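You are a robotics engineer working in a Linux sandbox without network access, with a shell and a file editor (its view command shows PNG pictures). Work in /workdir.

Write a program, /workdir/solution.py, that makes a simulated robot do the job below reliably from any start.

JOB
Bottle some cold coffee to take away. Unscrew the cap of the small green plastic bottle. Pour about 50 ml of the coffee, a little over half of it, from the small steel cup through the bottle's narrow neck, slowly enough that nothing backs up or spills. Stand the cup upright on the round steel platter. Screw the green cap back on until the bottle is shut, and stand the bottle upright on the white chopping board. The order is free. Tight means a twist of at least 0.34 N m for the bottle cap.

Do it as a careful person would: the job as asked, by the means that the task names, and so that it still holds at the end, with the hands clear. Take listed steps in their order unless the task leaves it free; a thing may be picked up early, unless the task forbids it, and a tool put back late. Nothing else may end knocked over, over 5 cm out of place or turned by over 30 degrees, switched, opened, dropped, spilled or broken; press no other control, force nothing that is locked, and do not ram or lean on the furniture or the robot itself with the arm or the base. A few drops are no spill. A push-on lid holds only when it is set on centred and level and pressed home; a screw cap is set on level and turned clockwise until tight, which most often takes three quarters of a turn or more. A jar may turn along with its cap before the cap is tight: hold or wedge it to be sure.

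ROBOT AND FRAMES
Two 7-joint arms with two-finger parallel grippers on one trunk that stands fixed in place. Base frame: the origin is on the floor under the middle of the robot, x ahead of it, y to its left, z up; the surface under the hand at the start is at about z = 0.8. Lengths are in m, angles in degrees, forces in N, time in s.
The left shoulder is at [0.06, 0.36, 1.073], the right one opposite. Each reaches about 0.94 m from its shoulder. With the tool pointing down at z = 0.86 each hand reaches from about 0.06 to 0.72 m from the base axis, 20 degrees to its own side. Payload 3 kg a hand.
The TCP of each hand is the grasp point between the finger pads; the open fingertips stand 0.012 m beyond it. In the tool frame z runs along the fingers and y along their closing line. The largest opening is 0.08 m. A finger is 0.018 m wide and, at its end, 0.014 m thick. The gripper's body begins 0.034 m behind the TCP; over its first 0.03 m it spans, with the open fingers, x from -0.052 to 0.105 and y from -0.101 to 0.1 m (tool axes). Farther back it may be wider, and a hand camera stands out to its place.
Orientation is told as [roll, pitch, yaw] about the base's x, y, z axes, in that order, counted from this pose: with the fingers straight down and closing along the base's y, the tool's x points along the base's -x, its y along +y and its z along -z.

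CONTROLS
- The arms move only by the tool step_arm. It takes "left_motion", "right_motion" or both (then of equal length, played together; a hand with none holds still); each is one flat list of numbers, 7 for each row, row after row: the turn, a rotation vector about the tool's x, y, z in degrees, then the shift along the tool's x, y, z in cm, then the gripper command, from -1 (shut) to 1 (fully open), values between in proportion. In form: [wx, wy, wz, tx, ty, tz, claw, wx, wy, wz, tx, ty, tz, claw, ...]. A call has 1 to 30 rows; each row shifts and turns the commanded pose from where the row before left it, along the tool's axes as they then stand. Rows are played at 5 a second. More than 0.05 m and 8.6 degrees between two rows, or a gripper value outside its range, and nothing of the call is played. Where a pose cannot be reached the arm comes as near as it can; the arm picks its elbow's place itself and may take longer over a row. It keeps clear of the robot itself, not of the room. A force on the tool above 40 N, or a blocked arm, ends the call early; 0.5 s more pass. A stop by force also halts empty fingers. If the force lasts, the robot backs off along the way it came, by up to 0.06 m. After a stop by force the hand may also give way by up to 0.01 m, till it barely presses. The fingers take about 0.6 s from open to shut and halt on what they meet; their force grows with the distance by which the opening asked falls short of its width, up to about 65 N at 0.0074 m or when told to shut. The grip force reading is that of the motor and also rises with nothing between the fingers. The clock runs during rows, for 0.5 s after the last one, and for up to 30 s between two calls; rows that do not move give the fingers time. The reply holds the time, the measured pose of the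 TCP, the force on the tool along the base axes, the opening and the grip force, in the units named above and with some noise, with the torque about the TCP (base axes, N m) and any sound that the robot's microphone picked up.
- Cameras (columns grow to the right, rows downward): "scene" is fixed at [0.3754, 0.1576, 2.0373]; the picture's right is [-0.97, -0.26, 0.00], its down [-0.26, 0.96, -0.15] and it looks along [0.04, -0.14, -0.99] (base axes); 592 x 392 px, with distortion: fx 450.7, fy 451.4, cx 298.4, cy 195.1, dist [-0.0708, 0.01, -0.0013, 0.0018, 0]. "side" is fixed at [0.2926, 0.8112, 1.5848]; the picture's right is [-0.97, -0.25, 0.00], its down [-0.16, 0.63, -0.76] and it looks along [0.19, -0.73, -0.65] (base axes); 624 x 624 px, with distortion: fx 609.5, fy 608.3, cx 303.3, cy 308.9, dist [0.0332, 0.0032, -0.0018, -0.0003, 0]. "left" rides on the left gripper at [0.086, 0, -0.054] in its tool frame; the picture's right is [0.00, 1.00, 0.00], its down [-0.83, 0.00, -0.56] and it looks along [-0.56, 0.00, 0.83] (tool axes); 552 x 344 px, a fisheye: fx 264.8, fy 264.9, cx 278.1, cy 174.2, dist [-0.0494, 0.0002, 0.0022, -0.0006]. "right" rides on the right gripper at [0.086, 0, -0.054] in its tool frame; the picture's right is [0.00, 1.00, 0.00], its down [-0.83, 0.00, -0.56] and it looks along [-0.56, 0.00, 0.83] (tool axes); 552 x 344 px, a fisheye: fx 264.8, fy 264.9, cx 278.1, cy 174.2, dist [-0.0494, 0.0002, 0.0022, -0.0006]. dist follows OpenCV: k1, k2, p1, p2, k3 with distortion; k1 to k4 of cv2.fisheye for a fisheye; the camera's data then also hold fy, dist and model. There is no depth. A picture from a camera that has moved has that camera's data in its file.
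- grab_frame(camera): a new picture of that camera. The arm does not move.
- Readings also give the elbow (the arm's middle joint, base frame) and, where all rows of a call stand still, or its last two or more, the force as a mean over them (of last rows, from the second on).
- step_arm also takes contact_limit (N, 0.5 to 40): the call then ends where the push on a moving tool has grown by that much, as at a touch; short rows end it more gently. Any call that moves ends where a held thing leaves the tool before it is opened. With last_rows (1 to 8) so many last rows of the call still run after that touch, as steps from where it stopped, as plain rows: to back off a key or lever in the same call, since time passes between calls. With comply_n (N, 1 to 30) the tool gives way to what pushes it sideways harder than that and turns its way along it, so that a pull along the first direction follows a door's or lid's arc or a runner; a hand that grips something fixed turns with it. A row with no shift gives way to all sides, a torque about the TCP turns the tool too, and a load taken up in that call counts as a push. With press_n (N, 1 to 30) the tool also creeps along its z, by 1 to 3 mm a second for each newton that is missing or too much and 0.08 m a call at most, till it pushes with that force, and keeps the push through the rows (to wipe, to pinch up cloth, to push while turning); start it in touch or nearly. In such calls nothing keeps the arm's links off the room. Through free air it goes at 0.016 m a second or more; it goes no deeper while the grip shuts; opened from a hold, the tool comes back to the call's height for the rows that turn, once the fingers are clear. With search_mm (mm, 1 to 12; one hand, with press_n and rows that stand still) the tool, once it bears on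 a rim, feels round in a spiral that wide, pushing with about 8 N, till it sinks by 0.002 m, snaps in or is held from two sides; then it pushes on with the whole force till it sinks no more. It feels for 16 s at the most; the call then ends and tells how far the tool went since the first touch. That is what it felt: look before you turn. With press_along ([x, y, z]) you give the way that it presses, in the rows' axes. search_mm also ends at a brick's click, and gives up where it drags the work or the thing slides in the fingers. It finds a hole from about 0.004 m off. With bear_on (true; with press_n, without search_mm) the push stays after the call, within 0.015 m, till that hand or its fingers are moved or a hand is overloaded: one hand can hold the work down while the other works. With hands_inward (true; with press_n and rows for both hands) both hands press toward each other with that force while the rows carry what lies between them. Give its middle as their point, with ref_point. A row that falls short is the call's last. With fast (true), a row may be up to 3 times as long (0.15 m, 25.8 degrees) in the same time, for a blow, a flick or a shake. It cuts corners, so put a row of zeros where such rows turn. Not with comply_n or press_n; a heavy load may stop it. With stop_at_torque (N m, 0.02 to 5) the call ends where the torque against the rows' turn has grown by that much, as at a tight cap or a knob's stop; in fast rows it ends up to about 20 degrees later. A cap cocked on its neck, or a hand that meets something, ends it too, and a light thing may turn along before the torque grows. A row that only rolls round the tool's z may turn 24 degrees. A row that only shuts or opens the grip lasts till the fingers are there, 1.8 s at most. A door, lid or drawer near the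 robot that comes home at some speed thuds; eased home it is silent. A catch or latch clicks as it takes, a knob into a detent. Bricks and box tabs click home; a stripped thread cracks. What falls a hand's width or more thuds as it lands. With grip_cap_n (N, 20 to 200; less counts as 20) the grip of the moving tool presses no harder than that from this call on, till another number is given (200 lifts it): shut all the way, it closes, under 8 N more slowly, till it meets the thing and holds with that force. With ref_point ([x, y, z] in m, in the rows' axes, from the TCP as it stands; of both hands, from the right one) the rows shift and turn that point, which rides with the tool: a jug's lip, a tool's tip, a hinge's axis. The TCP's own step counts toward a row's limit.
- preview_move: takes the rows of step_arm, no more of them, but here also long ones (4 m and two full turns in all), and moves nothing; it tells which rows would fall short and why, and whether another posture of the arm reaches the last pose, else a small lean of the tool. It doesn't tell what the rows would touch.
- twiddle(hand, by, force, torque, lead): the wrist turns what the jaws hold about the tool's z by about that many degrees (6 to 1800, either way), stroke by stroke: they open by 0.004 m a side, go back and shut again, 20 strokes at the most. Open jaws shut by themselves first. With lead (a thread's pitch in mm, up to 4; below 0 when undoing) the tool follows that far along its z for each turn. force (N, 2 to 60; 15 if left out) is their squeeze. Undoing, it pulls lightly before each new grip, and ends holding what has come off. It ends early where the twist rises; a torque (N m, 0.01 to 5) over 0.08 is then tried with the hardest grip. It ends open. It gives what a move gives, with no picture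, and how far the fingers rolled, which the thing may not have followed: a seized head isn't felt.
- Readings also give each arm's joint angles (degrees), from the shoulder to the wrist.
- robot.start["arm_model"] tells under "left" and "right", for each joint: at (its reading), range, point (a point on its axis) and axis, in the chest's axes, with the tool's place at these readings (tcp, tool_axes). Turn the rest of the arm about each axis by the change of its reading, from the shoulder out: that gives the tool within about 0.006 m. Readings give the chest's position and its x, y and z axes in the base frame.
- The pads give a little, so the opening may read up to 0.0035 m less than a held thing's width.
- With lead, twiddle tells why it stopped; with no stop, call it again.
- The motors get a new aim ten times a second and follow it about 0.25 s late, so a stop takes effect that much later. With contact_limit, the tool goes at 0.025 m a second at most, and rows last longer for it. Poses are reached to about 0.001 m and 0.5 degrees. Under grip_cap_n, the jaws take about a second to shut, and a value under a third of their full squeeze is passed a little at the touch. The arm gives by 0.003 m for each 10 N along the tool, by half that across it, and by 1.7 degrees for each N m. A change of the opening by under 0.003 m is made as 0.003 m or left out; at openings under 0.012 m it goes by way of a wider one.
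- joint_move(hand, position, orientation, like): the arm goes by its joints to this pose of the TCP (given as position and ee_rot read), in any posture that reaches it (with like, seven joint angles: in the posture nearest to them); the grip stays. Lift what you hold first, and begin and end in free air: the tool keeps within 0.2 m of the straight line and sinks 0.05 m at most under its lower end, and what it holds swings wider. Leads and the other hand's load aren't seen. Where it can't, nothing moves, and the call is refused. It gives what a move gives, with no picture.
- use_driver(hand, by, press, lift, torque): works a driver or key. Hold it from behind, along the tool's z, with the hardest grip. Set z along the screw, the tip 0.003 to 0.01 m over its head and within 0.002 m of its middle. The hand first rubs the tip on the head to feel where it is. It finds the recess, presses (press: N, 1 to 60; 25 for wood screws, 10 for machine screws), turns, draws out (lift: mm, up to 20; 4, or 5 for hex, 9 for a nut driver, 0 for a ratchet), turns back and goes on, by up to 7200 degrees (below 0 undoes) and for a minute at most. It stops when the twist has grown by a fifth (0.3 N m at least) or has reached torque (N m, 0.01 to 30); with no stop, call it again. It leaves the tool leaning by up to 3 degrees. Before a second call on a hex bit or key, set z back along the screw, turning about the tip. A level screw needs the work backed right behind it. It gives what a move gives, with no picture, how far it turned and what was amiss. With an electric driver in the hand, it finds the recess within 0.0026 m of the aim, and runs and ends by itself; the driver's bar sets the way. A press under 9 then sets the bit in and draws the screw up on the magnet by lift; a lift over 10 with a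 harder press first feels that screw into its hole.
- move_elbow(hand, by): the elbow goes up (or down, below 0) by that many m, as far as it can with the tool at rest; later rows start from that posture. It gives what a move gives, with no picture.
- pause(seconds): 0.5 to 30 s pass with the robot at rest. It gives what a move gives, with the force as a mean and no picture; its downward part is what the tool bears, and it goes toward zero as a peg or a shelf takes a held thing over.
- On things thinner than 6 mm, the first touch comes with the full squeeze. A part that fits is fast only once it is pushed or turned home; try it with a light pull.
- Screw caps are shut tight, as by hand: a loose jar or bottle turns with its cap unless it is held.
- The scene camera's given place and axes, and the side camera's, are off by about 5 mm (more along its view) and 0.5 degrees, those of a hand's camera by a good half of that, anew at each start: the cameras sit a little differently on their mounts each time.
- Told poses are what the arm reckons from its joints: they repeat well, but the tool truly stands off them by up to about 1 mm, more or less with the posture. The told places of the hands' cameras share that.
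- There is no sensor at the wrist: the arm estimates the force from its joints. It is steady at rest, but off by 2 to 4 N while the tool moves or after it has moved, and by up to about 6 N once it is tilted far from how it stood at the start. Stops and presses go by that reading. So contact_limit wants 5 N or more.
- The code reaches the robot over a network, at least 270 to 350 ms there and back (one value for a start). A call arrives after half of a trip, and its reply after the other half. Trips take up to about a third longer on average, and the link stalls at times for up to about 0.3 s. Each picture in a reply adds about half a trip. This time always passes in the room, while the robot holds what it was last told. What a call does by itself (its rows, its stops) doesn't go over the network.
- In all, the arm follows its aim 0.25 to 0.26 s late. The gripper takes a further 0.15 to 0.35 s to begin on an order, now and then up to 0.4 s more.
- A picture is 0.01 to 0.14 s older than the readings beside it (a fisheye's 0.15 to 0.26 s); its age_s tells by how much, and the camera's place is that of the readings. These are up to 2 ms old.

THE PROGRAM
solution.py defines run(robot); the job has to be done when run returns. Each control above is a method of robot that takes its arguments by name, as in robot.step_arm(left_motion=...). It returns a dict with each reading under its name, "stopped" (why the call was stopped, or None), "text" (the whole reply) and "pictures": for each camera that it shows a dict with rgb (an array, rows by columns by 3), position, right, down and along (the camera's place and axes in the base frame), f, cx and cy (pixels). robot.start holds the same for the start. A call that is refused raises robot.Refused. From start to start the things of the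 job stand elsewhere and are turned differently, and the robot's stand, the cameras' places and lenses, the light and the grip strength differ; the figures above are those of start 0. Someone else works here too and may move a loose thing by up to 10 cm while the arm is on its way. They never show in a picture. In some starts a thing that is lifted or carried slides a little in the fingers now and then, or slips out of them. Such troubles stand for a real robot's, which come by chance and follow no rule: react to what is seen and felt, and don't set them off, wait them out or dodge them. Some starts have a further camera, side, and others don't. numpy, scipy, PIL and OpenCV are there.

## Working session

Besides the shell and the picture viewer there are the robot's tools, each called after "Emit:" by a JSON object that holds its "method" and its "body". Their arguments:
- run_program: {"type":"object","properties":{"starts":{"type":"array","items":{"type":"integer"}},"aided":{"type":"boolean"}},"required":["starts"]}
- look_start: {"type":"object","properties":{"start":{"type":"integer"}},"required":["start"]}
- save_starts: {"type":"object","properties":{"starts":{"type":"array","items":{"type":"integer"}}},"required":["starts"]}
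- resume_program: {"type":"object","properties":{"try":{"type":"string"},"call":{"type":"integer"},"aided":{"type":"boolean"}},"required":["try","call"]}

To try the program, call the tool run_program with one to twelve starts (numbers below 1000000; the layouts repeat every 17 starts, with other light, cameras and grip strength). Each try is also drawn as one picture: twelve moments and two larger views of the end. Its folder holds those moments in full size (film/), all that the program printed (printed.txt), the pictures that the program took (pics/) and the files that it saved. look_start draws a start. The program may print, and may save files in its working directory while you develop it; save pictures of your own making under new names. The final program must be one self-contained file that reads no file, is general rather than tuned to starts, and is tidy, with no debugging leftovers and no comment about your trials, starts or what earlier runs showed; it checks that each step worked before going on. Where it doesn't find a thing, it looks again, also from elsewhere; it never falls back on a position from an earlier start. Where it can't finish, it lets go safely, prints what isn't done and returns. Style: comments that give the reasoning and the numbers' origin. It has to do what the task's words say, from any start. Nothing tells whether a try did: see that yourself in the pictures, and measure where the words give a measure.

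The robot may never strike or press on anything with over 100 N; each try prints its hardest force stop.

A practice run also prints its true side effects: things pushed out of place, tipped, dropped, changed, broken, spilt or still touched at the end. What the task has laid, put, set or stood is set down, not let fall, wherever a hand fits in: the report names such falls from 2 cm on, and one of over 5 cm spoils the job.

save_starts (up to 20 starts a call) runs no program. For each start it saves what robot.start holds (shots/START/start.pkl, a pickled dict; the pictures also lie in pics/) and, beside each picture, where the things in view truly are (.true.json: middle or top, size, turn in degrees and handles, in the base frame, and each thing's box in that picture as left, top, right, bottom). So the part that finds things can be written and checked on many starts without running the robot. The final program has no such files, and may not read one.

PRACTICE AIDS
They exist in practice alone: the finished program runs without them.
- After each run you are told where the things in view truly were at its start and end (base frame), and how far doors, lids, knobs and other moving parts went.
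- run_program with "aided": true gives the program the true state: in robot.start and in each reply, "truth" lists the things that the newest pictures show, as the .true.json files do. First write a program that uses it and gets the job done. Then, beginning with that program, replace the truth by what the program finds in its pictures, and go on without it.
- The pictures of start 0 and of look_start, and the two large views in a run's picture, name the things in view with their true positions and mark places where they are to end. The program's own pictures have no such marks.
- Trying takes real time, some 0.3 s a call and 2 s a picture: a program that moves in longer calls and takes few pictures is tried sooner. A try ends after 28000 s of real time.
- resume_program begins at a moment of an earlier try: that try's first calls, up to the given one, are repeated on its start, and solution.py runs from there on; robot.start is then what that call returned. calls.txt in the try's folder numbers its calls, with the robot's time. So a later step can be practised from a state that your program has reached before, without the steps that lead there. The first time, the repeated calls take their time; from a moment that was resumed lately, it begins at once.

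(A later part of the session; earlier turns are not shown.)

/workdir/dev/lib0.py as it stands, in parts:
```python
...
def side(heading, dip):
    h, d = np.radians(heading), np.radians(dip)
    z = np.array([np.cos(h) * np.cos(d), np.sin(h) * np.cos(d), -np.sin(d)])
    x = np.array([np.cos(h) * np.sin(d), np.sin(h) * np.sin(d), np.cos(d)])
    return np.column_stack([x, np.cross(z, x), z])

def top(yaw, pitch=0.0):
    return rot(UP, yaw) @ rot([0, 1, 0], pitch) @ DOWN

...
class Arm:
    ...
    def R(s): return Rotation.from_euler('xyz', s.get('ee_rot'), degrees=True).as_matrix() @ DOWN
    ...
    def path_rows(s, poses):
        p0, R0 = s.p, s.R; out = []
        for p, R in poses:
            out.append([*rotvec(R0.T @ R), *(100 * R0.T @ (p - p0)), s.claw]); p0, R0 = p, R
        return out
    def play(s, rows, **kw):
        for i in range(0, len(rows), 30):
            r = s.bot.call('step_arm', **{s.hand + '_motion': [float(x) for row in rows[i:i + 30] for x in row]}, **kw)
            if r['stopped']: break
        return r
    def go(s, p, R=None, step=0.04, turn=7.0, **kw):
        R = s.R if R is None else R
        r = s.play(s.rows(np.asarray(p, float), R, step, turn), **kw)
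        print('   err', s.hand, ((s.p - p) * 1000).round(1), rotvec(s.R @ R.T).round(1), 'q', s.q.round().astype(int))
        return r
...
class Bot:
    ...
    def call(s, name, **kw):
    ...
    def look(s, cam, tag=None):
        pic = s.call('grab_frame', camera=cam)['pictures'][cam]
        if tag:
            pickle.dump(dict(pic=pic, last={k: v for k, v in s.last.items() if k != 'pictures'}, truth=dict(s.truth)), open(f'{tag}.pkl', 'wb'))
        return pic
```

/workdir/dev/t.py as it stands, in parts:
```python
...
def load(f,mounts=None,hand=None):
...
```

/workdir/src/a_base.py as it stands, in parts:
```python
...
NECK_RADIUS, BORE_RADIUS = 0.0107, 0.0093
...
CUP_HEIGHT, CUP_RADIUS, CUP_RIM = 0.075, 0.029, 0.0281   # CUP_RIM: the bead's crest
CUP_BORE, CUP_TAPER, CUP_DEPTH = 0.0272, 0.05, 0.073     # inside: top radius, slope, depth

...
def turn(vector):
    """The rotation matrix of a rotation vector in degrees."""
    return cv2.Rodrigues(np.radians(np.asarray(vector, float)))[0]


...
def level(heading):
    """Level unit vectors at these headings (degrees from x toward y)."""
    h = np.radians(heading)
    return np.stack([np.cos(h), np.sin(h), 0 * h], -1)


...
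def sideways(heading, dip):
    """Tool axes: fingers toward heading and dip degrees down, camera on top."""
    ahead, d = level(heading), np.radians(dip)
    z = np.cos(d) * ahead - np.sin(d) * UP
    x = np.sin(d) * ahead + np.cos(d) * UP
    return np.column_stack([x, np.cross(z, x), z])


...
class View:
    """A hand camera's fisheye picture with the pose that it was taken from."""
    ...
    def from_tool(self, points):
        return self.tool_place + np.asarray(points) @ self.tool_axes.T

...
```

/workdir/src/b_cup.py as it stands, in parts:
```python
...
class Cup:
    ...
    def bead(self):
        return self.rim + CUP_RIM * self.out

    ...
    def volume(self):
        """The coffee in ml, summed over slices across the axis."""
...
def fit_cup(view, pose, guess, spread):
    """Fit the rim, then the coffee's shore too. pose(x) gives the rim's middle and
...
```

View /tmp/m.png

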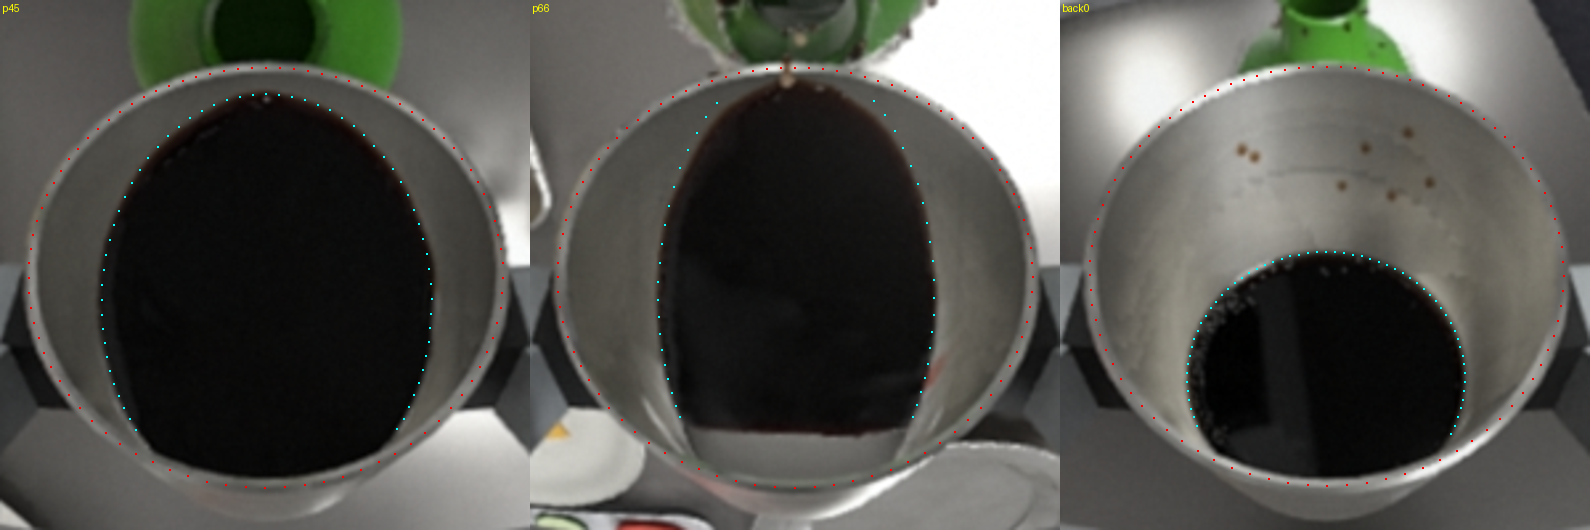

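```bash
cd /workdir; sed -i 's/0.0272, 0.05, 0.073 /0.0272, 0.04, 0.073 /' src/a_base.py; cat > dev/e3.py <<'E'

def run(robot):
    b = Bot(robot); L, R = b.L, b.R
    M = {'left': np.array([0.0864, 0.0001, -0.0581]), 'right': np.array([0.0865, 0.0034, -0.0537])}
    B = np.array([0.5228, -0.0148, 0.943]); h = -100; d = level(h); A = sideways(0, 15).T
    lip = np.array([0.0271, 0, -0.0026]) + A @ [CUP_RIM, 0, 0]
    def see(tag):
        v = View(b.look('left', tag), L.p, L.R, 0.055, M['left'])
        c, x, s = fit_cup(v, lambda x: (v.from_tool(x[:3]), v.tool_axes @ A @ turn([x[3], x[4], 0])), [0.027, 0, -0.0025, 0, 0], [.003, .0005, .003, .2, .2])
        print(tag, round(c.tilt, 1), round(c.volume(), 1), ((c.bead()[0] - B) * 1000).round(1))
    def pose(t, a, c):
        Rt = side(h, 15 + t); w = np.radians(t + 2.3)
        hh = (c + (NECK_RADIUS - a) * np.cos(w)) / np.sin(w)
        return B - a * d + [0, 0, hh] - Rt @ lip, Rt
    a, c, rate, t0, t1 = PARAMS
    L.go(*pose(t0, a, c), step=0.003, turn=1.5); b.call('pause', seconds=0.5); see('start')
    ts = np.arange(t0, t1 + 1e-6, rate / 5)[1:]
    for i in range(0, len(ts), 30):
        L.play(L.path_rows([pose(t, a, c) for t in ts[i:i + 30]])); see(f'p{i}'); b.look('right', f'r{i}')
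    L.play(L.path_rows([pose(t, a, c) for t in np.linspace(t1, t0, 9)[1:]])); see('back')
    L.go(B - 0.06 * d + [0, 0, 0.04] - side(h, 15) @ lip, side(h, 15), step=0.01, turn=4); see('end'); b.look('right', 'rend')
E
(cat dev/lib0.py src/a_base.py src/b_cup.py; echo "PARAMS=(0.0,0.003,2.0,45,69)"; cat dev/e3.py) > solution.py; sed -n '66,68p' runs/003_start0/calls.txt
```

```text
66 104.6 s grab_frame
67 108.9 s step_arm
68 109.2 s grab_frame
```

Emit:
{"method": "resume_program", "body": {"try": "003_start0", "call": 67}}

```text
start 0: the program ran to its end; ended at 138 s after 14 calls; force stops 0; side effects: lime bottle/cap tipped; lime bottle/cap is still touched; pick cup is still touched; picture: runs/004_start0/film.png
truly, at the start (base frame, m): lime juice bottle middle [0.523, -0.014, 0.871], turned -157.0 degrees; steel cup middle [0.478, 0.149, 0.838], turned -26.0 degrees; platter top [0.507, 0.396, 0.804], turned 95.0 degrees; white chopping board top [0.553, -0.357, 0.814], turned -173.0 degrees; slice of bread middle [0.767, -0.387, 1.004]; slice of bread middle [0.769, -0.386, 0.991]; slice of bread middle [0.769, -0.387, 0.979]; slice of bread middle [0.769, -0.387, 0.966]; salt pot cap middle [0.61, -0.517, 0.965], turned -173.0 degrees; bottle cap middle [0.523, -0.014, 0.938], turned -157.0 degrees; left press dial middle [0.66, -0.35, 0.864], turned to 0.0 degrees (shut 0.0, open 240.0); drip tray middle [0.678, -0.454, 0.915], turned 180.0 degrees; left press lid middle [0.867, -0.334, 1.051], turned to 17.5 degrees (shut 0.0, open 42.0); chopping board middle [0.558, -0.394, 0.807], turned -173.0 degrees; salt pot middle [0.61, -0.517, 0.887], turned -173.0 degrees; steel platter middle [0.507, 0.396, 0.811], turned 95.0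 degrees
truly, at the end (base frame, m): lime juice bottle middle [0.523, -0.015, 0.871], turned -157.0 degrees; steel cup middle [0.538, 0.072, 0.945], turned -25.0 degrees; platter top [0.507, 0.396, 0.804], turned 95.0 degrees; white chopping board top [0.553, -0.357, 0.814], turned -173.0 degrees; bottle cap middle [0.415, -0.073, 0.989], turned 8.0 degrees; slice of bread middle [0.711, 0.037, 0.81]; slice of bread middle [0.711, -0.079, 0.81]; right counter drawer middle [0.554, 0.147, 0.676], slid to 0.0 (shut 0.0, open 0.38); bread tray middle [0.77, -0.02, 0.807], turned 180.0 degrees; slice of cheese middle [0.75, 0.225, 0.811]; slice of cheese middle [0.75, 0.225, 0.808]; side plate middle [0.75, 0.225, 0.81], turned 180.0 degrees; slice of bread middle [0.827, 0.038, 0.81]; steel platter middle [0.507, 0.396, 0.811], turned 95.0 degrees; slice of bread middle [0.826, -0.079, 0.81]; slice of tomato middle [0.695, 0.39, 0.808], turned 180.0 degrees
truly, parts that move: left press dial turns from 0 (shut) to 240 (open) degrees: 0 at the start, 0 to 0 on the way, 0 at the end; left press lid turns from 0 (shut) to 42 (open) degrees: 17.5 at the start, 17.5 to 17.5 on the way, 17.5 at the end; right counter drawer slides from 0 (shut) to 380 (open) mm: 0 at the start, 0 to 0 on the way, 0 at the end
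1 step_arm left  t 111.9   [0.5297, 0.027, 0.9608] [-2.0, 1.6, -0.1] [0.01, -0.39, 0.25] 0.0549 37.6
   err left [-0.4  0.4 -0.2] [-0.2  0.2 -0.2] q [ 26  10   4 126  44  42  77]
2 pause right {'seconds': 0.5} t 113.3   [0.4125, -0.0747, 0.9928] [0.6, 1.2, 0.5] [-0.03, 0.09, -0.08] 0.0281 62.6
start 44.5 83.9 [-0.7  0.4 13.7]
4 step_arm left  t 120.8   [0.5297, 0.0249, 0.9647] [-0.7, 0.8, -1.8] [0.02, 0.06, 0.21] 0.0549 38.1
p0 56.8 66.0 [-0.1  0.1  9. ]
7 step_arm left  t 128.9   [0.5288, 0.0213, 0.9698] [-0.6, 0.6, -1.0] [0.02, -0.21, 0.27] 0.0547 37.0
p30 68.8 32.1 [-0.2 -0.2  6.2]
10 step_arm left  t 132.6   [0.5306, 0.0259, 0.9608] [-2.7, 2.3, -1.8] [-0.1, -0.46, 0.37] 0.0547 36.9
back 44.7 32.4 [ 0.3 -0.7 13.7]
12 step_arm left  t 136.7   [0.5386, 0.0766, 0.9561] [-5.3, 2.6, -1.2] [0.23, -0.52, 0.43] 0.0547 36.9
   err left [-0.3  0.2 -0.1] [0.  0.2 0.2] q [  8  19   4 126  82  76  36]
end 0.3 34.6 [10.2 59.1 39.9]
```

```bash
cd /workdir/runs/004_start0; cat > /workdir/dev/pv.py <<'E'
import pickle,sys
from PIL import Image,ImageDraw
W=Image.new('RGB',(1600,400))
for i,t in enumerate(sys.argv[1:]):
    im=Image.fromarray(pickle.load(open(f'{t}.pkl','rb'))['pic']['rgb'])
    a=(im.crop((170,10,400,240)).rotate(180) if t[0]=='r' else im.crop((208,50,348,190))).resize((400,400),Image.BICUBIC)
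    ImageDraw.Draw(a).text((3,3),str(t),fill=(255,255,0)); W.paste(a,(i*400,0))
W.save('/tmp/m.png')
E
python3 /workdir/dev/pv.py p0 p30 back rend
```

```text
(no output)
```

View /tmp/m.png

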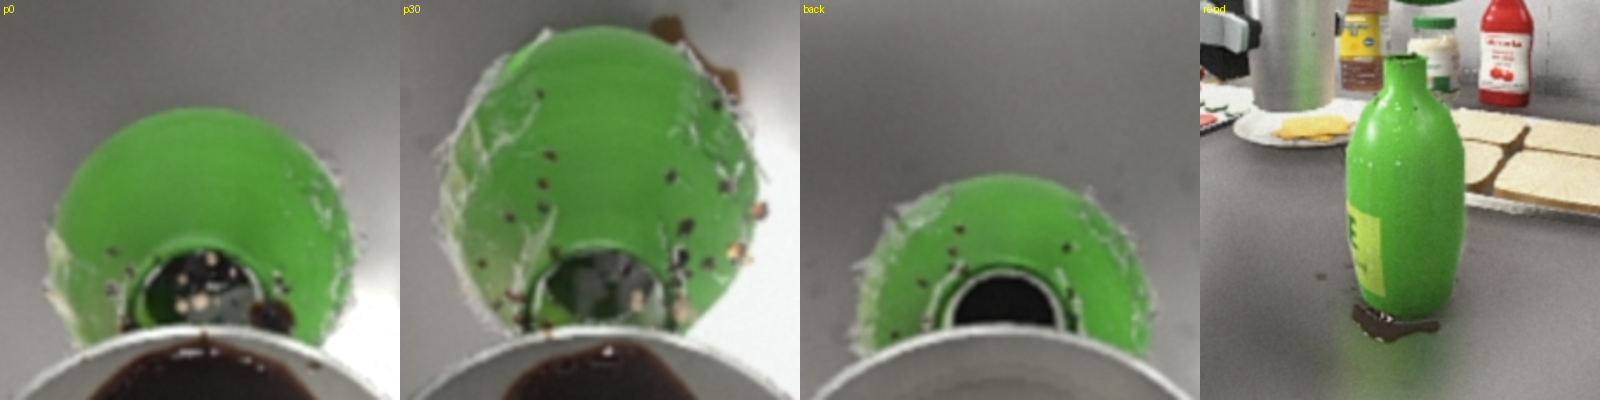

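```bash
cd /workdir; python3 - <<'E'
s=open('dev/e3.py').read()
s=s.replace("; b.look('right', f'r{i}')","")
s+='''    L.go(L.p - 0.07 * d + [0, 0, -0.03], step=0.012); b.look('left', 'far')
'''
open('dev/e3.py','w').write(s)
s=open('dev/pv.py').read()
s=s.replace("else im.crop((208","else im.crop((198,20,358,180)) if t=='far' else im.crop((208")
open('dev/pv.py','w').write(s)
E
(cat dev/lib0.py src/a_base.py src/b_cup.py; echo "PARAMS=(0.0,0.003,0.5,46,69)"; cat dev/e3.py) > solution.py
```

```text
(no output)
```

Emit:
{"method": "resume_program", "body": {"try": "003_start0", "call": 67}}

```text
start 0: the program ran to its end; ended at 183 s after 26 calls; force stops 0; side effects: lime bottle/cap tipped; spilled 6 ml or g; lime bottle/cap is still touched; pick cup is still touched; something was spilt; picture: runs/005_start0/film.png
truly, at the start (base frame, m): lime juice bottle middle [0.523, -0.014, 0.871], turned -157.0 degrees; steel cup middle [0.478, 0.149, 0.838], turned -26.0 degrees; platter top [0.507, 0.396, 0.804], turned 95.0 degrees; white chopping board top [0.553, -0.357, 0.814], turned -173.0 degrees; slice of bread middle [0.767, -0.387, 1.004]; slice of bread middle [0.769, -0.386, 0.991]; slice of bread middle [0.769, -0.387, 0.979]; slice of bread middle [0.769, -0.387, 0.966]; salt pot cap middle [0.61, -0.517, 0.965], turned -173.0 degrees; bottle cap middle [0.523, -0.014, 0.938], turned -157.0 degrees; left press dial middle [0.66, -0.35, 0.864], turned to 0.0 degrees (shut 0.0, open 240.0); drip tray middle [0.678, -0.454, 0.915], turned 180.0 degrees; left press lid middle [0.867, -0.334, 1.051], turned to 17.5 degrees (shut 0.0, open 42.0); chopping board middle [0.558, -0.394, 0.807], turned -173.0 degrees; salt pot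 middle [0.61, -0.517, 0.887], turned -173.0 degrees; steel platter middle [0.507, 0.396, 0.811], turned 95.0 degrees
truly, at the end (base frame, m): lime juice bottle middle [0.523, -0.015, 0.871], turned -157.0 degrees; steel cup middle [0.55, 0.139, 0.914], turned -25.0 degrees; platter top [0.507, 0.396, 0.804], turned 95.0 degrees; white chopping board top [0.553, -0.357, 0.814], turned -173.0 degrees; bottle cap middle [0.415, -0.073, 0.989], turned 8.0 degrees; slice of bread middle [0.711, 0.037, 0.81]; slice of cheese middle [0.75, 0.225, 0.811]; slice of cheese middle [0.75, 0.225, 0.808]; side plate middle [0.75, 0.225, 0.81], turned 180.0 degrees; right counter drawer middle [0.554, 0.147, 0.676], slid to 0.0 (shut 0.0, open 0.38); steel platter middle [0.507, 0.396, 0.811], turned 95.0 degrees; slice of bread middle [0.711, -0.079, 0.81]; bread tray middle [0.77, -0.02, 0.807], turned 180.0 degrees; slice of tomato middle [0.695, 0.39, 0.808], turned 180.0 degrees; slice of bread middle [0.827, 0.038, 0.81]; slice of cucumber middle [0.765, 0.38, 0.807], turned 180.0 degrees
truly, parts that move: left press dial turns from 0 (shut) to 240 (open) degrees: 0 at the start, 0 to 0 on the way, 0 at the end; left press lid turns from 0 (shut) to 42 (open) degrees: 17.5 at the start, 17.5 to 17.5 on the way, 17.5 at the end; right counter drawer slides from 0 (shut) to 380 (open) mm: 0 at the start, 0 to 0 on the way, 0 at the end
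1 step_arm left  t 111.9   [0.53, 0.0266, 0.9603] [-2.3, 1.8, -0.5] [0.03, -0.44, 0.31] 0.0549 37.6
   err left [-0.1  0.1 -1.1] [-0.3  0.2 -0.2] q [ 26  10   4 126  42  42  78]
2 pause right {'seconds': 0.5} t 113.3   [0.4125, -0.0747, 0.9928] [0.6, 1.2, 0.5] [-0.03, 0.09, -0.08] 0.0281 62.5
start 45.4 83.5 [-0.3 -0.1 13.1]
4 step_arm left  t 120.9   [0.5294, 0.0263, 0.9615] [-2.3, 2.1, -0.5] [0.0, -0.44, 0.38] 0.0549 37.4
p0 48.8 82.0 [-0.4  0.1 11.6]
6 step_arm left  t 128.4   [0.5301, 0.0262, 0.9624] [-2.5, 0.1, -0.3] [0.05, -0.44, 0.3] 0.0549 37.5
p30 51.6 76.7 [-0.1  0.5 10.5]
8 step_arm left  t 135.9   [0.5301, 0.0259, 0.9636] [-2.0, 1.0, -1.5] [0.03, -0.5, 0.32] 0.0549 37.4
p60 54.6 70.1 [0.3 0.6 9.5]
10 step_arm left  t 143.5   [0.5297, 0.0255, 0.9651] [-1.9, 0.9, -2.2] [0.0, -0.24, 0.19] 0.0547 37.2
p90 57.8 62.3 [-0.   0.9  8.7]
12 step_arm left  t 151.1   [0.5296, 0.0245, 0.9657] [-0.4, 1.9, -1.2] [-0.24, -0.19, 0.07] 0.0547 36.7
p120 60.8 50.2 [0.2 0.6 7.3]
14 step_arm left  t 158.6   [0.53, 0.0239, 0.9672] [-1.0, 1.8, 0.3] [-0.23, -0.38, 0.06] 0.0547 37.2
p150 63.5 41.0 [0.7 0.7 7. ]
16 step_arm left  t 166.2   [0.5298, 0.0231, 0.9687] [0.1, -0.2, -0.6] [-0.01, -0.24, 0.13] 0.0547 36.6
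p180 66.6 33.6 [0.3 0.9 6.5]
18 step_arm left  t 171.7   [0.5286, 0.0218, 0.9704] [1.6, 0.6, -1.3] [-0.15, -0.08, 0.18] 0.0547 36.7
p210 68.6 28.8 [-0.6  0.2  6.9]
20 step_arm left  t 174.8   [0.5301, 0.0273, 0.9609] [-2.1, 2.4, -0.9] [-0.01, -0.36, 0.32] 0.0547 37.0
back 45.9 30.3 [-0.   0.8 13.1]
22 step_arm left  t 178.8   [0.5387, 0.0756, 0.9564] [-5.1, 3.9, -0.1] [0.34, -0.5, 0.4] 0.0547 36.9
   err left [-0.2 -0.8  0.2] [ 0.3  0.4 -0. ] q [  8  19   4 126  82  76  37]
end 0.2 33.5 [10.2 58.1 40.2]
25 step_arm left  t 182.2   [0.551, 0.1448, 0.9249] [-5.1, 2.4, -1.1] [0.38, -0.41, 0.54] 0.0547 36.5
   err left [ 0.1  0.3 -1.5] [-0.1  0.1  0.1] q [  5  23  -2 124  77  81  33]
```

```bash
cd /workdir/runs/005_start0; python3 /workdir/dev/pv.py p60 p180 far rend
```

```text
(no output)
```

View /tmp/m.png

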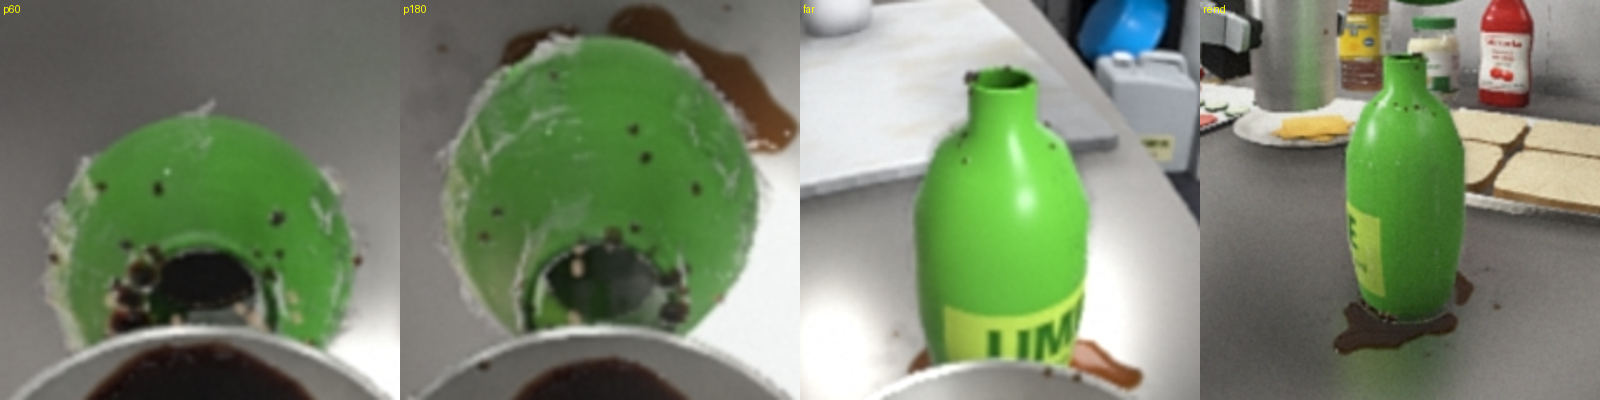

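```bash
cd /workdir; python3 - <<'E'
s=open('dev/e3.py').read()
s=s[:s.index("    a, c, rate, t0, t1 = PARAMS")]
s+='''    P = np.array([0.49, 0.11, 0.95])
    def free(t): return P - side(h, 15 + t) @ lip, side(h, 15 + t)
    L.go(*free(30), step=0.012)
    R.go(P + 0.07 * level(-130) + [0, 0, 0.03], top(50, -60), step=0.03)
    L.go(*free(45), turn=2); see('start')
    for t in (53, 59, 65, 71):
        L.play(L.path_rows([free(x) for x in np.linspace(t - (8 if t == 53 else 6), t, 4)[1:]])); b.look('right', f'r{t}a'); b.look('right', f'r{t}b')
    L.play(L.path_rows([free(x) for x in np.linspace(71, 0, 18)[1:]])); see('end')
'''
open('dev/e4.py','w').write(s)
E
cat dev/lib0.py src/a_base.py src/b_cup.py dev/e4.py > solution.py
```

```text
(no output)
```

Emit:
{"method": "resume_program", "body": {"try": "003_start0", "call": 67}}

```text
start 0: the program ran to its end; ended at 133 s after 18 calls; force stops 0; side effects: lime bottle/cap tipped; spilled 58 ml or g; lime bottle/cap is still touched; pick cup is still touched; something was spilt; picture: runs/006_start0/film.png
truly, at the start (base frame, m): lime juice bottle middle [0.523, -0.014, 0.871], turned -157.0 degrees; steel cup middle [0.478, 0.149, 0.838], turned -26.0 degrees; platter top [0.507, 0.396, 0.804], turned 95.0 degrees; white chopping board top [0.553, -0.357, 0.814], turned -173.0 degrees; slice of bread middle [0.767, -0.387, 1.004]; slice of bread middle [0.769, -0.386, 0.991]; slice of bread middle [0.769, -0.387, 0.979]; slice of bread middle [0.769, -0.387, 0.966]; salt pot cap middle [0.61, -0.517, 0.965], turned -173.0 degrees; bottle cap middle [0.523, -0.014, 0.938], turned -157.0 degrees; left press dial middle [0.66, -0.35, 0.864], turned to 0.0 degrees (shut 0.0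, open 240.0); drip tray middle [0.678, -0.454, 0.915], turned 180.0 degrees; left press lid middle [0.867, -0.334, 1.051], turned to 17.5 degrees (shut 0.0, open 42.0); chopping board middle [0.558, -0.394, 0.807], turned -173.0 degrees; salt pot middle [0.61, -0.517, 0.887], turned -173.0 degrees; steel platter middle [0.507, 0.396, 0.811], turned 95.0 degrees
truly, at the end (base frame, m): lime juice bottle middle [0.523, -0.015, 0.871], turned -157.0 degrees; steel cup middle [0.494, 0.137, 0.912], turned -26.0 degrees; platter top [0.507, 0.396, 0.804], turned 95.0 degrees; white chopping board top [0.553, -0.357, 0.814], turned -173.0 degrees; bottle cap middle [0.448, 0.06, 0.978], turned 24.0 degrees; right counter drawer middle [0.554, 0.147, 0.676], slid to 0.0 (shut 0.0, open 0.38); slice of bread middle [0.711, 0.037, 0.81]; steel platter middle [0.507, 0.396, 0.811], turned 95.0 degrees; slice of cheese middle [0.75, 0.225, 0.811]; slice of cheese middle [0.75, 0.225, 0.808]; side plate middle [0.75, 0.225, 0.81], turned 180.0 degrees; slice of bread middle [0.711, -0.079, 0.81]; slice of tomato middle [0.695, 0.39, 0.808], turned 180.0 degrees; bread tray middle [0.77, -0.02, 0.807], turned 180.0 degrees; slice of bread middle [0.827, 0.038, 0.81]; slice of cucumber middle [0.765, 0.38, 0.807], turned 180.0 degrees
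truly, parts that move: left press dial turns from 0 (shut) to 240 (open) degrees: 0 at the start, 0 to 0 on the way, 0 at the end; left press lid turns from 0 (shut) to 42 (open) degrees: 17.5 at the start, 17.5 to 17.5 on the way, 17.5 at the end; right counter drawer slides from 0 (shut) to 380 (open) mm: 0 at the start, 0 to 0 on the way, 0 at the end
1 step_arm left  t 111.7   [0.4969, 0.1508, 0.9427] [-3.4, 2.5, -0.2] [0.15, -0.63, 0.39] 0.0549 37.6
   err left [-0.3 -0.2 -0.3] [ 0.2  0.2 -0.4] q [ 14   4  -1 139  60  54  49]
2 step_arm right  t 114.3   [0.4464, 0.0567, 0.9795] [0.4, -0.5, 1.8] [-0.06, 0.09, -0.05] 0.0281 62.6
   err right [ 1.4  0.3 -0.5] [ 0.1 -0.1  0. ] q [ -43  -53   94  140  144   38 -101]
3 step_arm left  t 116.7   [0.4977, 0.1514, 0.9537] [-0.9, 1.1, -3.9] [-0.04, -0.27, -0.11] 0.0549 37.3
   err left [ 0.4 -0.  -0.4] [-0.3 -0.3  0. ] q [ 17  -1   2 140  45  45  65]
start 44.4 83.2 [-32.4 124.8   7.2]
5 step_arm left  t 118.8   [0.4967, 0.1506, 0.9603] [-1.8, 1.0, -1.9] [-0.13, -0.24, 0.2] 0.0549 37.6
8 step_arm left  t 121.4   [0.497, 0.1496, 0.9643] [-1.4, 0.6, -2.2] [-0.15, -0.23, 0.26] 0.0549 37.6
11 step_arm left  t 124.0   [0.4965, 0.1474, 0.9687] [-0.9, 1.4, -1.6] [-0.09, -0.19, 0.11] 0.0547 37.0
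14 step_arm left  t 126.5   [0.4963, 0.1456, 0.9714] [-0.2, -0.4, -1.2] [0.03, 0.0, 0.2] 0.0547 36.9
17 step_arm left  t 132.1   [0.4951, 0.1417, 0.9236] [-5.2, 4.5, -0.4] [0.34, -0.52, 0.65] 0.0547 36.4
end 0.3 29.4 [-33.4 124.3   7.3]
```

```bash
cd /workdir/runs/006_start0; python3 - <<'E'
import pickle
from PIL import Image,ImageDraw
W=Image.new('RGB',(1600,900))
for i,t in enumerate([53,59,65,71]):
  for j,k in enumerate('ab'):
    a=Image.fromarray(pickle.load(open(f'r{t}{k}.pkl','rb'))['pic']['rgb']).crop((220,100,320,212)).rotate(180).resize((400,448),Image.BICUBIC)
    ImageDraw.Draw(a).text((3,3),str(t)+k,fill=(255,255,0)); W.paste(a,(i*400,j*450))
W.save('/tmp/m.png')
E
```

```text
(no output)
```

View /tmp/m.png

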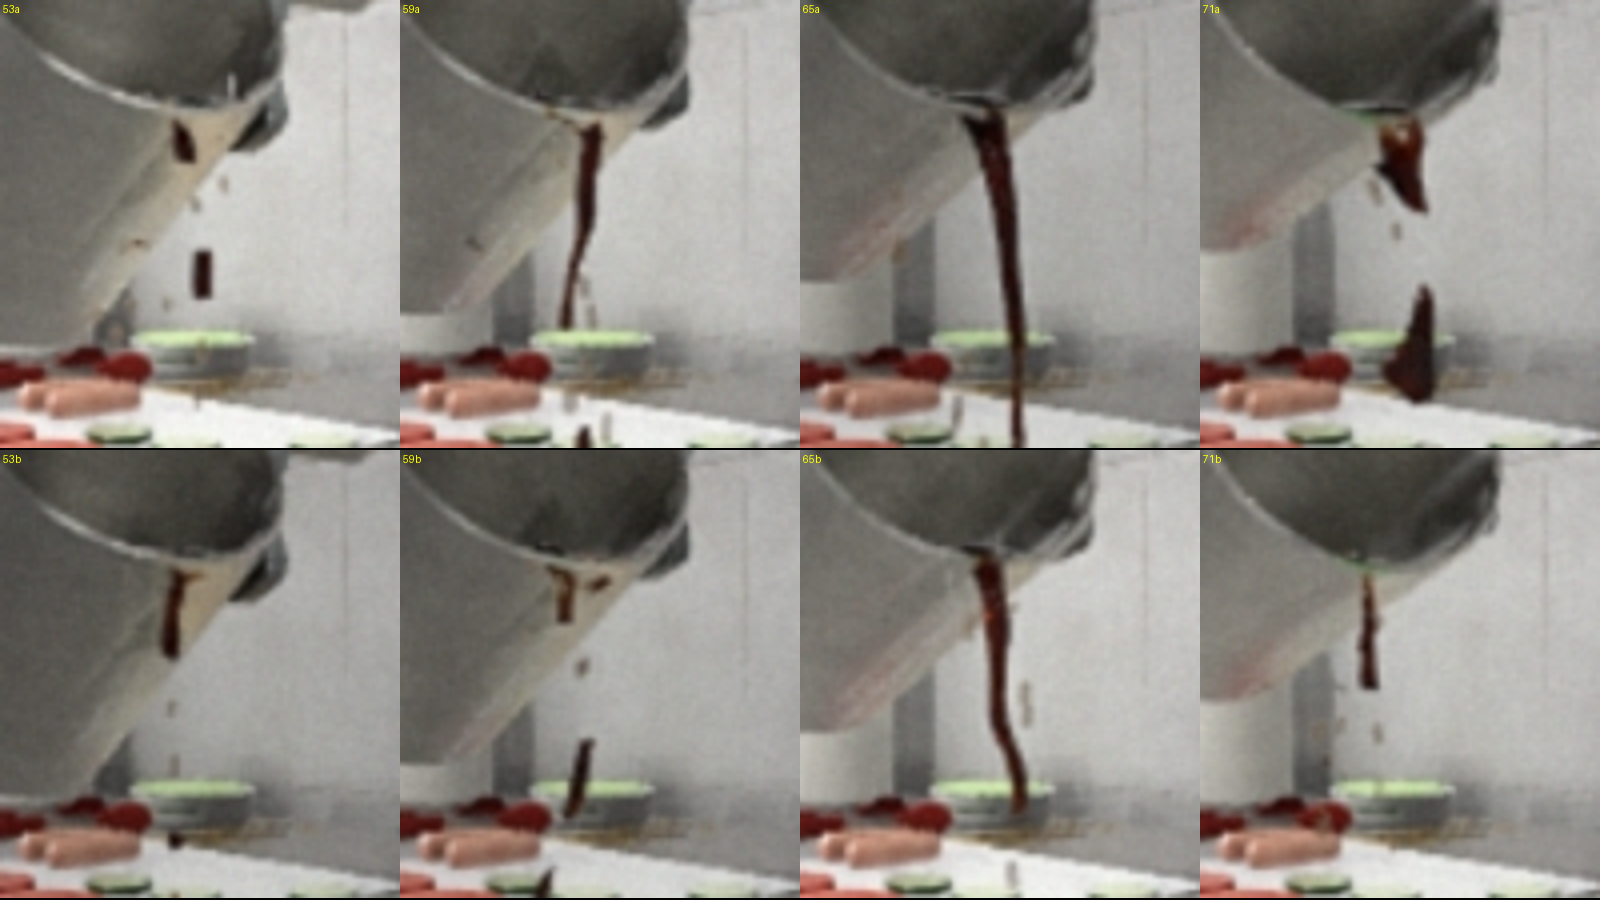

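```bash
cd /workdir; python3 - <<'E'
s=open('dev/e3.py').read()
s0=s[:s.index("    a, c, rate, t0, t1 = PARAMS")]
s=s0+'''    P = np.array([0.49, 0.11, 0.95])
    def free(t): return P - side(h, 15 + t) @ lip, side(h, 15 + t)
    L.go(*free(40), turn=4)
    R.go(R.p + [-0.1, -0.05, 0.05], step=0.03)
    R.go(B + [-0.10, -0.06, 0.05], top(25, -45), step=0.03)
    p, Rt = pose(40, 0, 0.02); L.go(p - 0.03 * d, Rt, step=0.012)
    L.go(*pose(45, 0, 0.004), step=0.006); see('start')
'''
open('dev/e5.py','w').write(s)
s=s0+'''    a, c, ts = PARAMS
    L.go(*pose(ts[0], a, c), step=0.003, turn=1.5)
    L.play(L.path_rows([pose(t, a, c) for t in ts[1:]])); see('back')
    L.go(B - 0.06 * d + [0, 0, 0.04] - side(h, 15) @ lip, side(h, 15), step=0.012, turn=6); see('end'); b.look('right', 'rend')
'''
open('dev/e6.py','w').write(s)
E
cat dev/lib0.py src/a_base.py src/b_cup.py dev/e5.py > solution.py; sed -n 70,75p runs/006_start0/calls.txt
```

```text
70 116.7 s step_arm
71 117.1 s grab_frame
72 118.8 s step_arm
73 119.2 s grab_frame
74 119.8 s grab_frame
75 121.4 s step_arm
```

Emit:
{"method": "resume_program", "body": {"try": "006_start0", "call": 73}}

```text
start 0: the program ran to its end; ended at 131 s after 6 calls; force stops 0; side effects: lime bottle/cap tipped; pick cup tipped; spilled 7 ml or g; lime bottle/cap is still touched; pick cup is still touched; something was spilt; picture: runs/007_start0/film.png
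truly, at the start (base frame, m): lime juice bottle middle [0.523, -0.014, 0.871], turned -157.0 degrees; steel cup middle [0.478, 0.149, 0.838], turned -26.0 degrees; platter top [0.507, 0.396, 0.804], turned 95.0 degrees; white chopping board top [0.553, -0.357, 0.814], turned -173.0 degrees; slice of bread middle [0.767, -0.387, 1.004]; slice of bread middle [0.769, -0.386, 0.991]; slice of bread middle [0.769, -0.387, 0.979]; slice of bread middle [0.769, -0.387, 0.966]; salt pot cap middle [0.61, -0.517, 0.965], turned -173.0 degrees; bottle cap middle [0.523, -0.014, 0.938], turned -157.0 degrees; left press dial middle [0.66, -0.35, 0.864], turned to 0.0 degrees (shut 0.0, open 240.0); drip tray middle [0.678, -0.454, 0.915], turned 180.0 degrees; left press lid middle [0.867, -0.334, 1.051], turned to 17.5 degrees (shut 0.0, open 42.0); chopping board middle [0.558, -0.394, 0.807], turned -173.0 degrees; salt pot middle [0.61, -0.517, 0.887], turned -173.0 degrees; steel platter middle [0.507, 0.396, 0.811], turned 95.0 degrees
truly, at the end (base frame, m): lime juice bottle middle [0.523, -0.015, 0.871], turned -157.0 degrees; steel cup middle [0.531, 0.031, 0.951], turned -21.0 degrees; platter top [0.507, 0.396, 0.804], turned 95.0 degrees; white chopping board top [0.553, -0.357, 0.814], turned -173.0 degrees; bottle cap middle [0.425, -0.073, 0.99], turned 7.0 degrees; slice of bread middle [0.711, 0.037, 0.81]; slice of bread middle [0.711, -0.079, 0.81]; bread tray middle [0.77, -0.02, 0.807], turned 180.0 degrees; right counter drawer middle [0.554, 0.147, 0.676], slid to 0.0 (shut 0.0, open 0.38); slice of cheese middle [0.75, 0.225, 0.811]; slice of bread middle [0.827, 0.038, 0.81]; slice of cheese middle [0.75, 0.225, 0.808]; side plate middle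 [0.75, 0.225, 0.81], turned 180.0 degrees; slice of bread middle [0.826, -0.079, 0.81]; left press dial middle [0.66, -0.35, 0.864], turned to 0.0 degrees (shut 0.0, open 240.0); chopping board middle [0.558, -0.394, 0.807], turned -173.0 degrees
truly, parts that move: left press dial turns from 0 (shut) to 240 (open) degrees: 0 at the start, 0 to 0 on the way, 0 at the end; left press lid turns from 0 (shut) to 42 (open) degrees: 17.5 at the start, 17.5 to 17.5 on the way, 17.5 at the end; right counter drawer slides from 0 (shut) to 380 (open) mm: 0 at the start, 0 to 0 on the way, 0 at the end
1 step_arm left  t 121.2   [0.4973, 0.1517, 0.9503] [-2.1, -0.1, -1.3] [0.08, -0.32, 0.32] 0.0549 37.2
   err left [-0.   0.1 -0.1] [ 0.3 -0.1 -0.1] q [ 16   0   1 140  50  47  59]
2 step_arm right  t 123.1   [0.3455, 0.0067, 1.0299] [0.9, 1.8, 3.1] [-0.23, 0.26, -0.06] 0.0281 62.5
   err right [-0.7  0.1 -0.1] [ 0.   0.  -0.1] q [-10 -53  74 156 138  30 -94]
3 step_arm right  t 125.0   [0.4221, -0.0744, 0.9938] [0.3, 1.0, 0.2] [0.05, 0.09, -0.03] 0.0281 62.1
   err right [-0.7  0.4  0.8] [-0.  -0.3  0.2] q [-26 -33  81 150 118   7 -76]
4 step_arm left  t 127.9   [0.5361, 0.0555, 0.9845] [-2.7, 1.5, 0.1] [-0.08, -0.51, 0.47] 0.0549 37.5
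   err left [ 0.8 -0.8 -0.4] [-0.2 -0.2 -0. ] q [ 20   7   5 127  48  47  71]
5 step_arm left  t 130.2   [0.5302, 0.0264, 0.9623] [-1.5, 1.0, -1.5] [-0.02, -0.36, 0.24] 0.0549 37.7
   err left [ 0.1 -0.2 -0.1] [0.3 0.3 0.1] q [ 24  10   7 126  43  42  78]
start 45.0 76.9 [ 0.2 -0.1 15. ]
```

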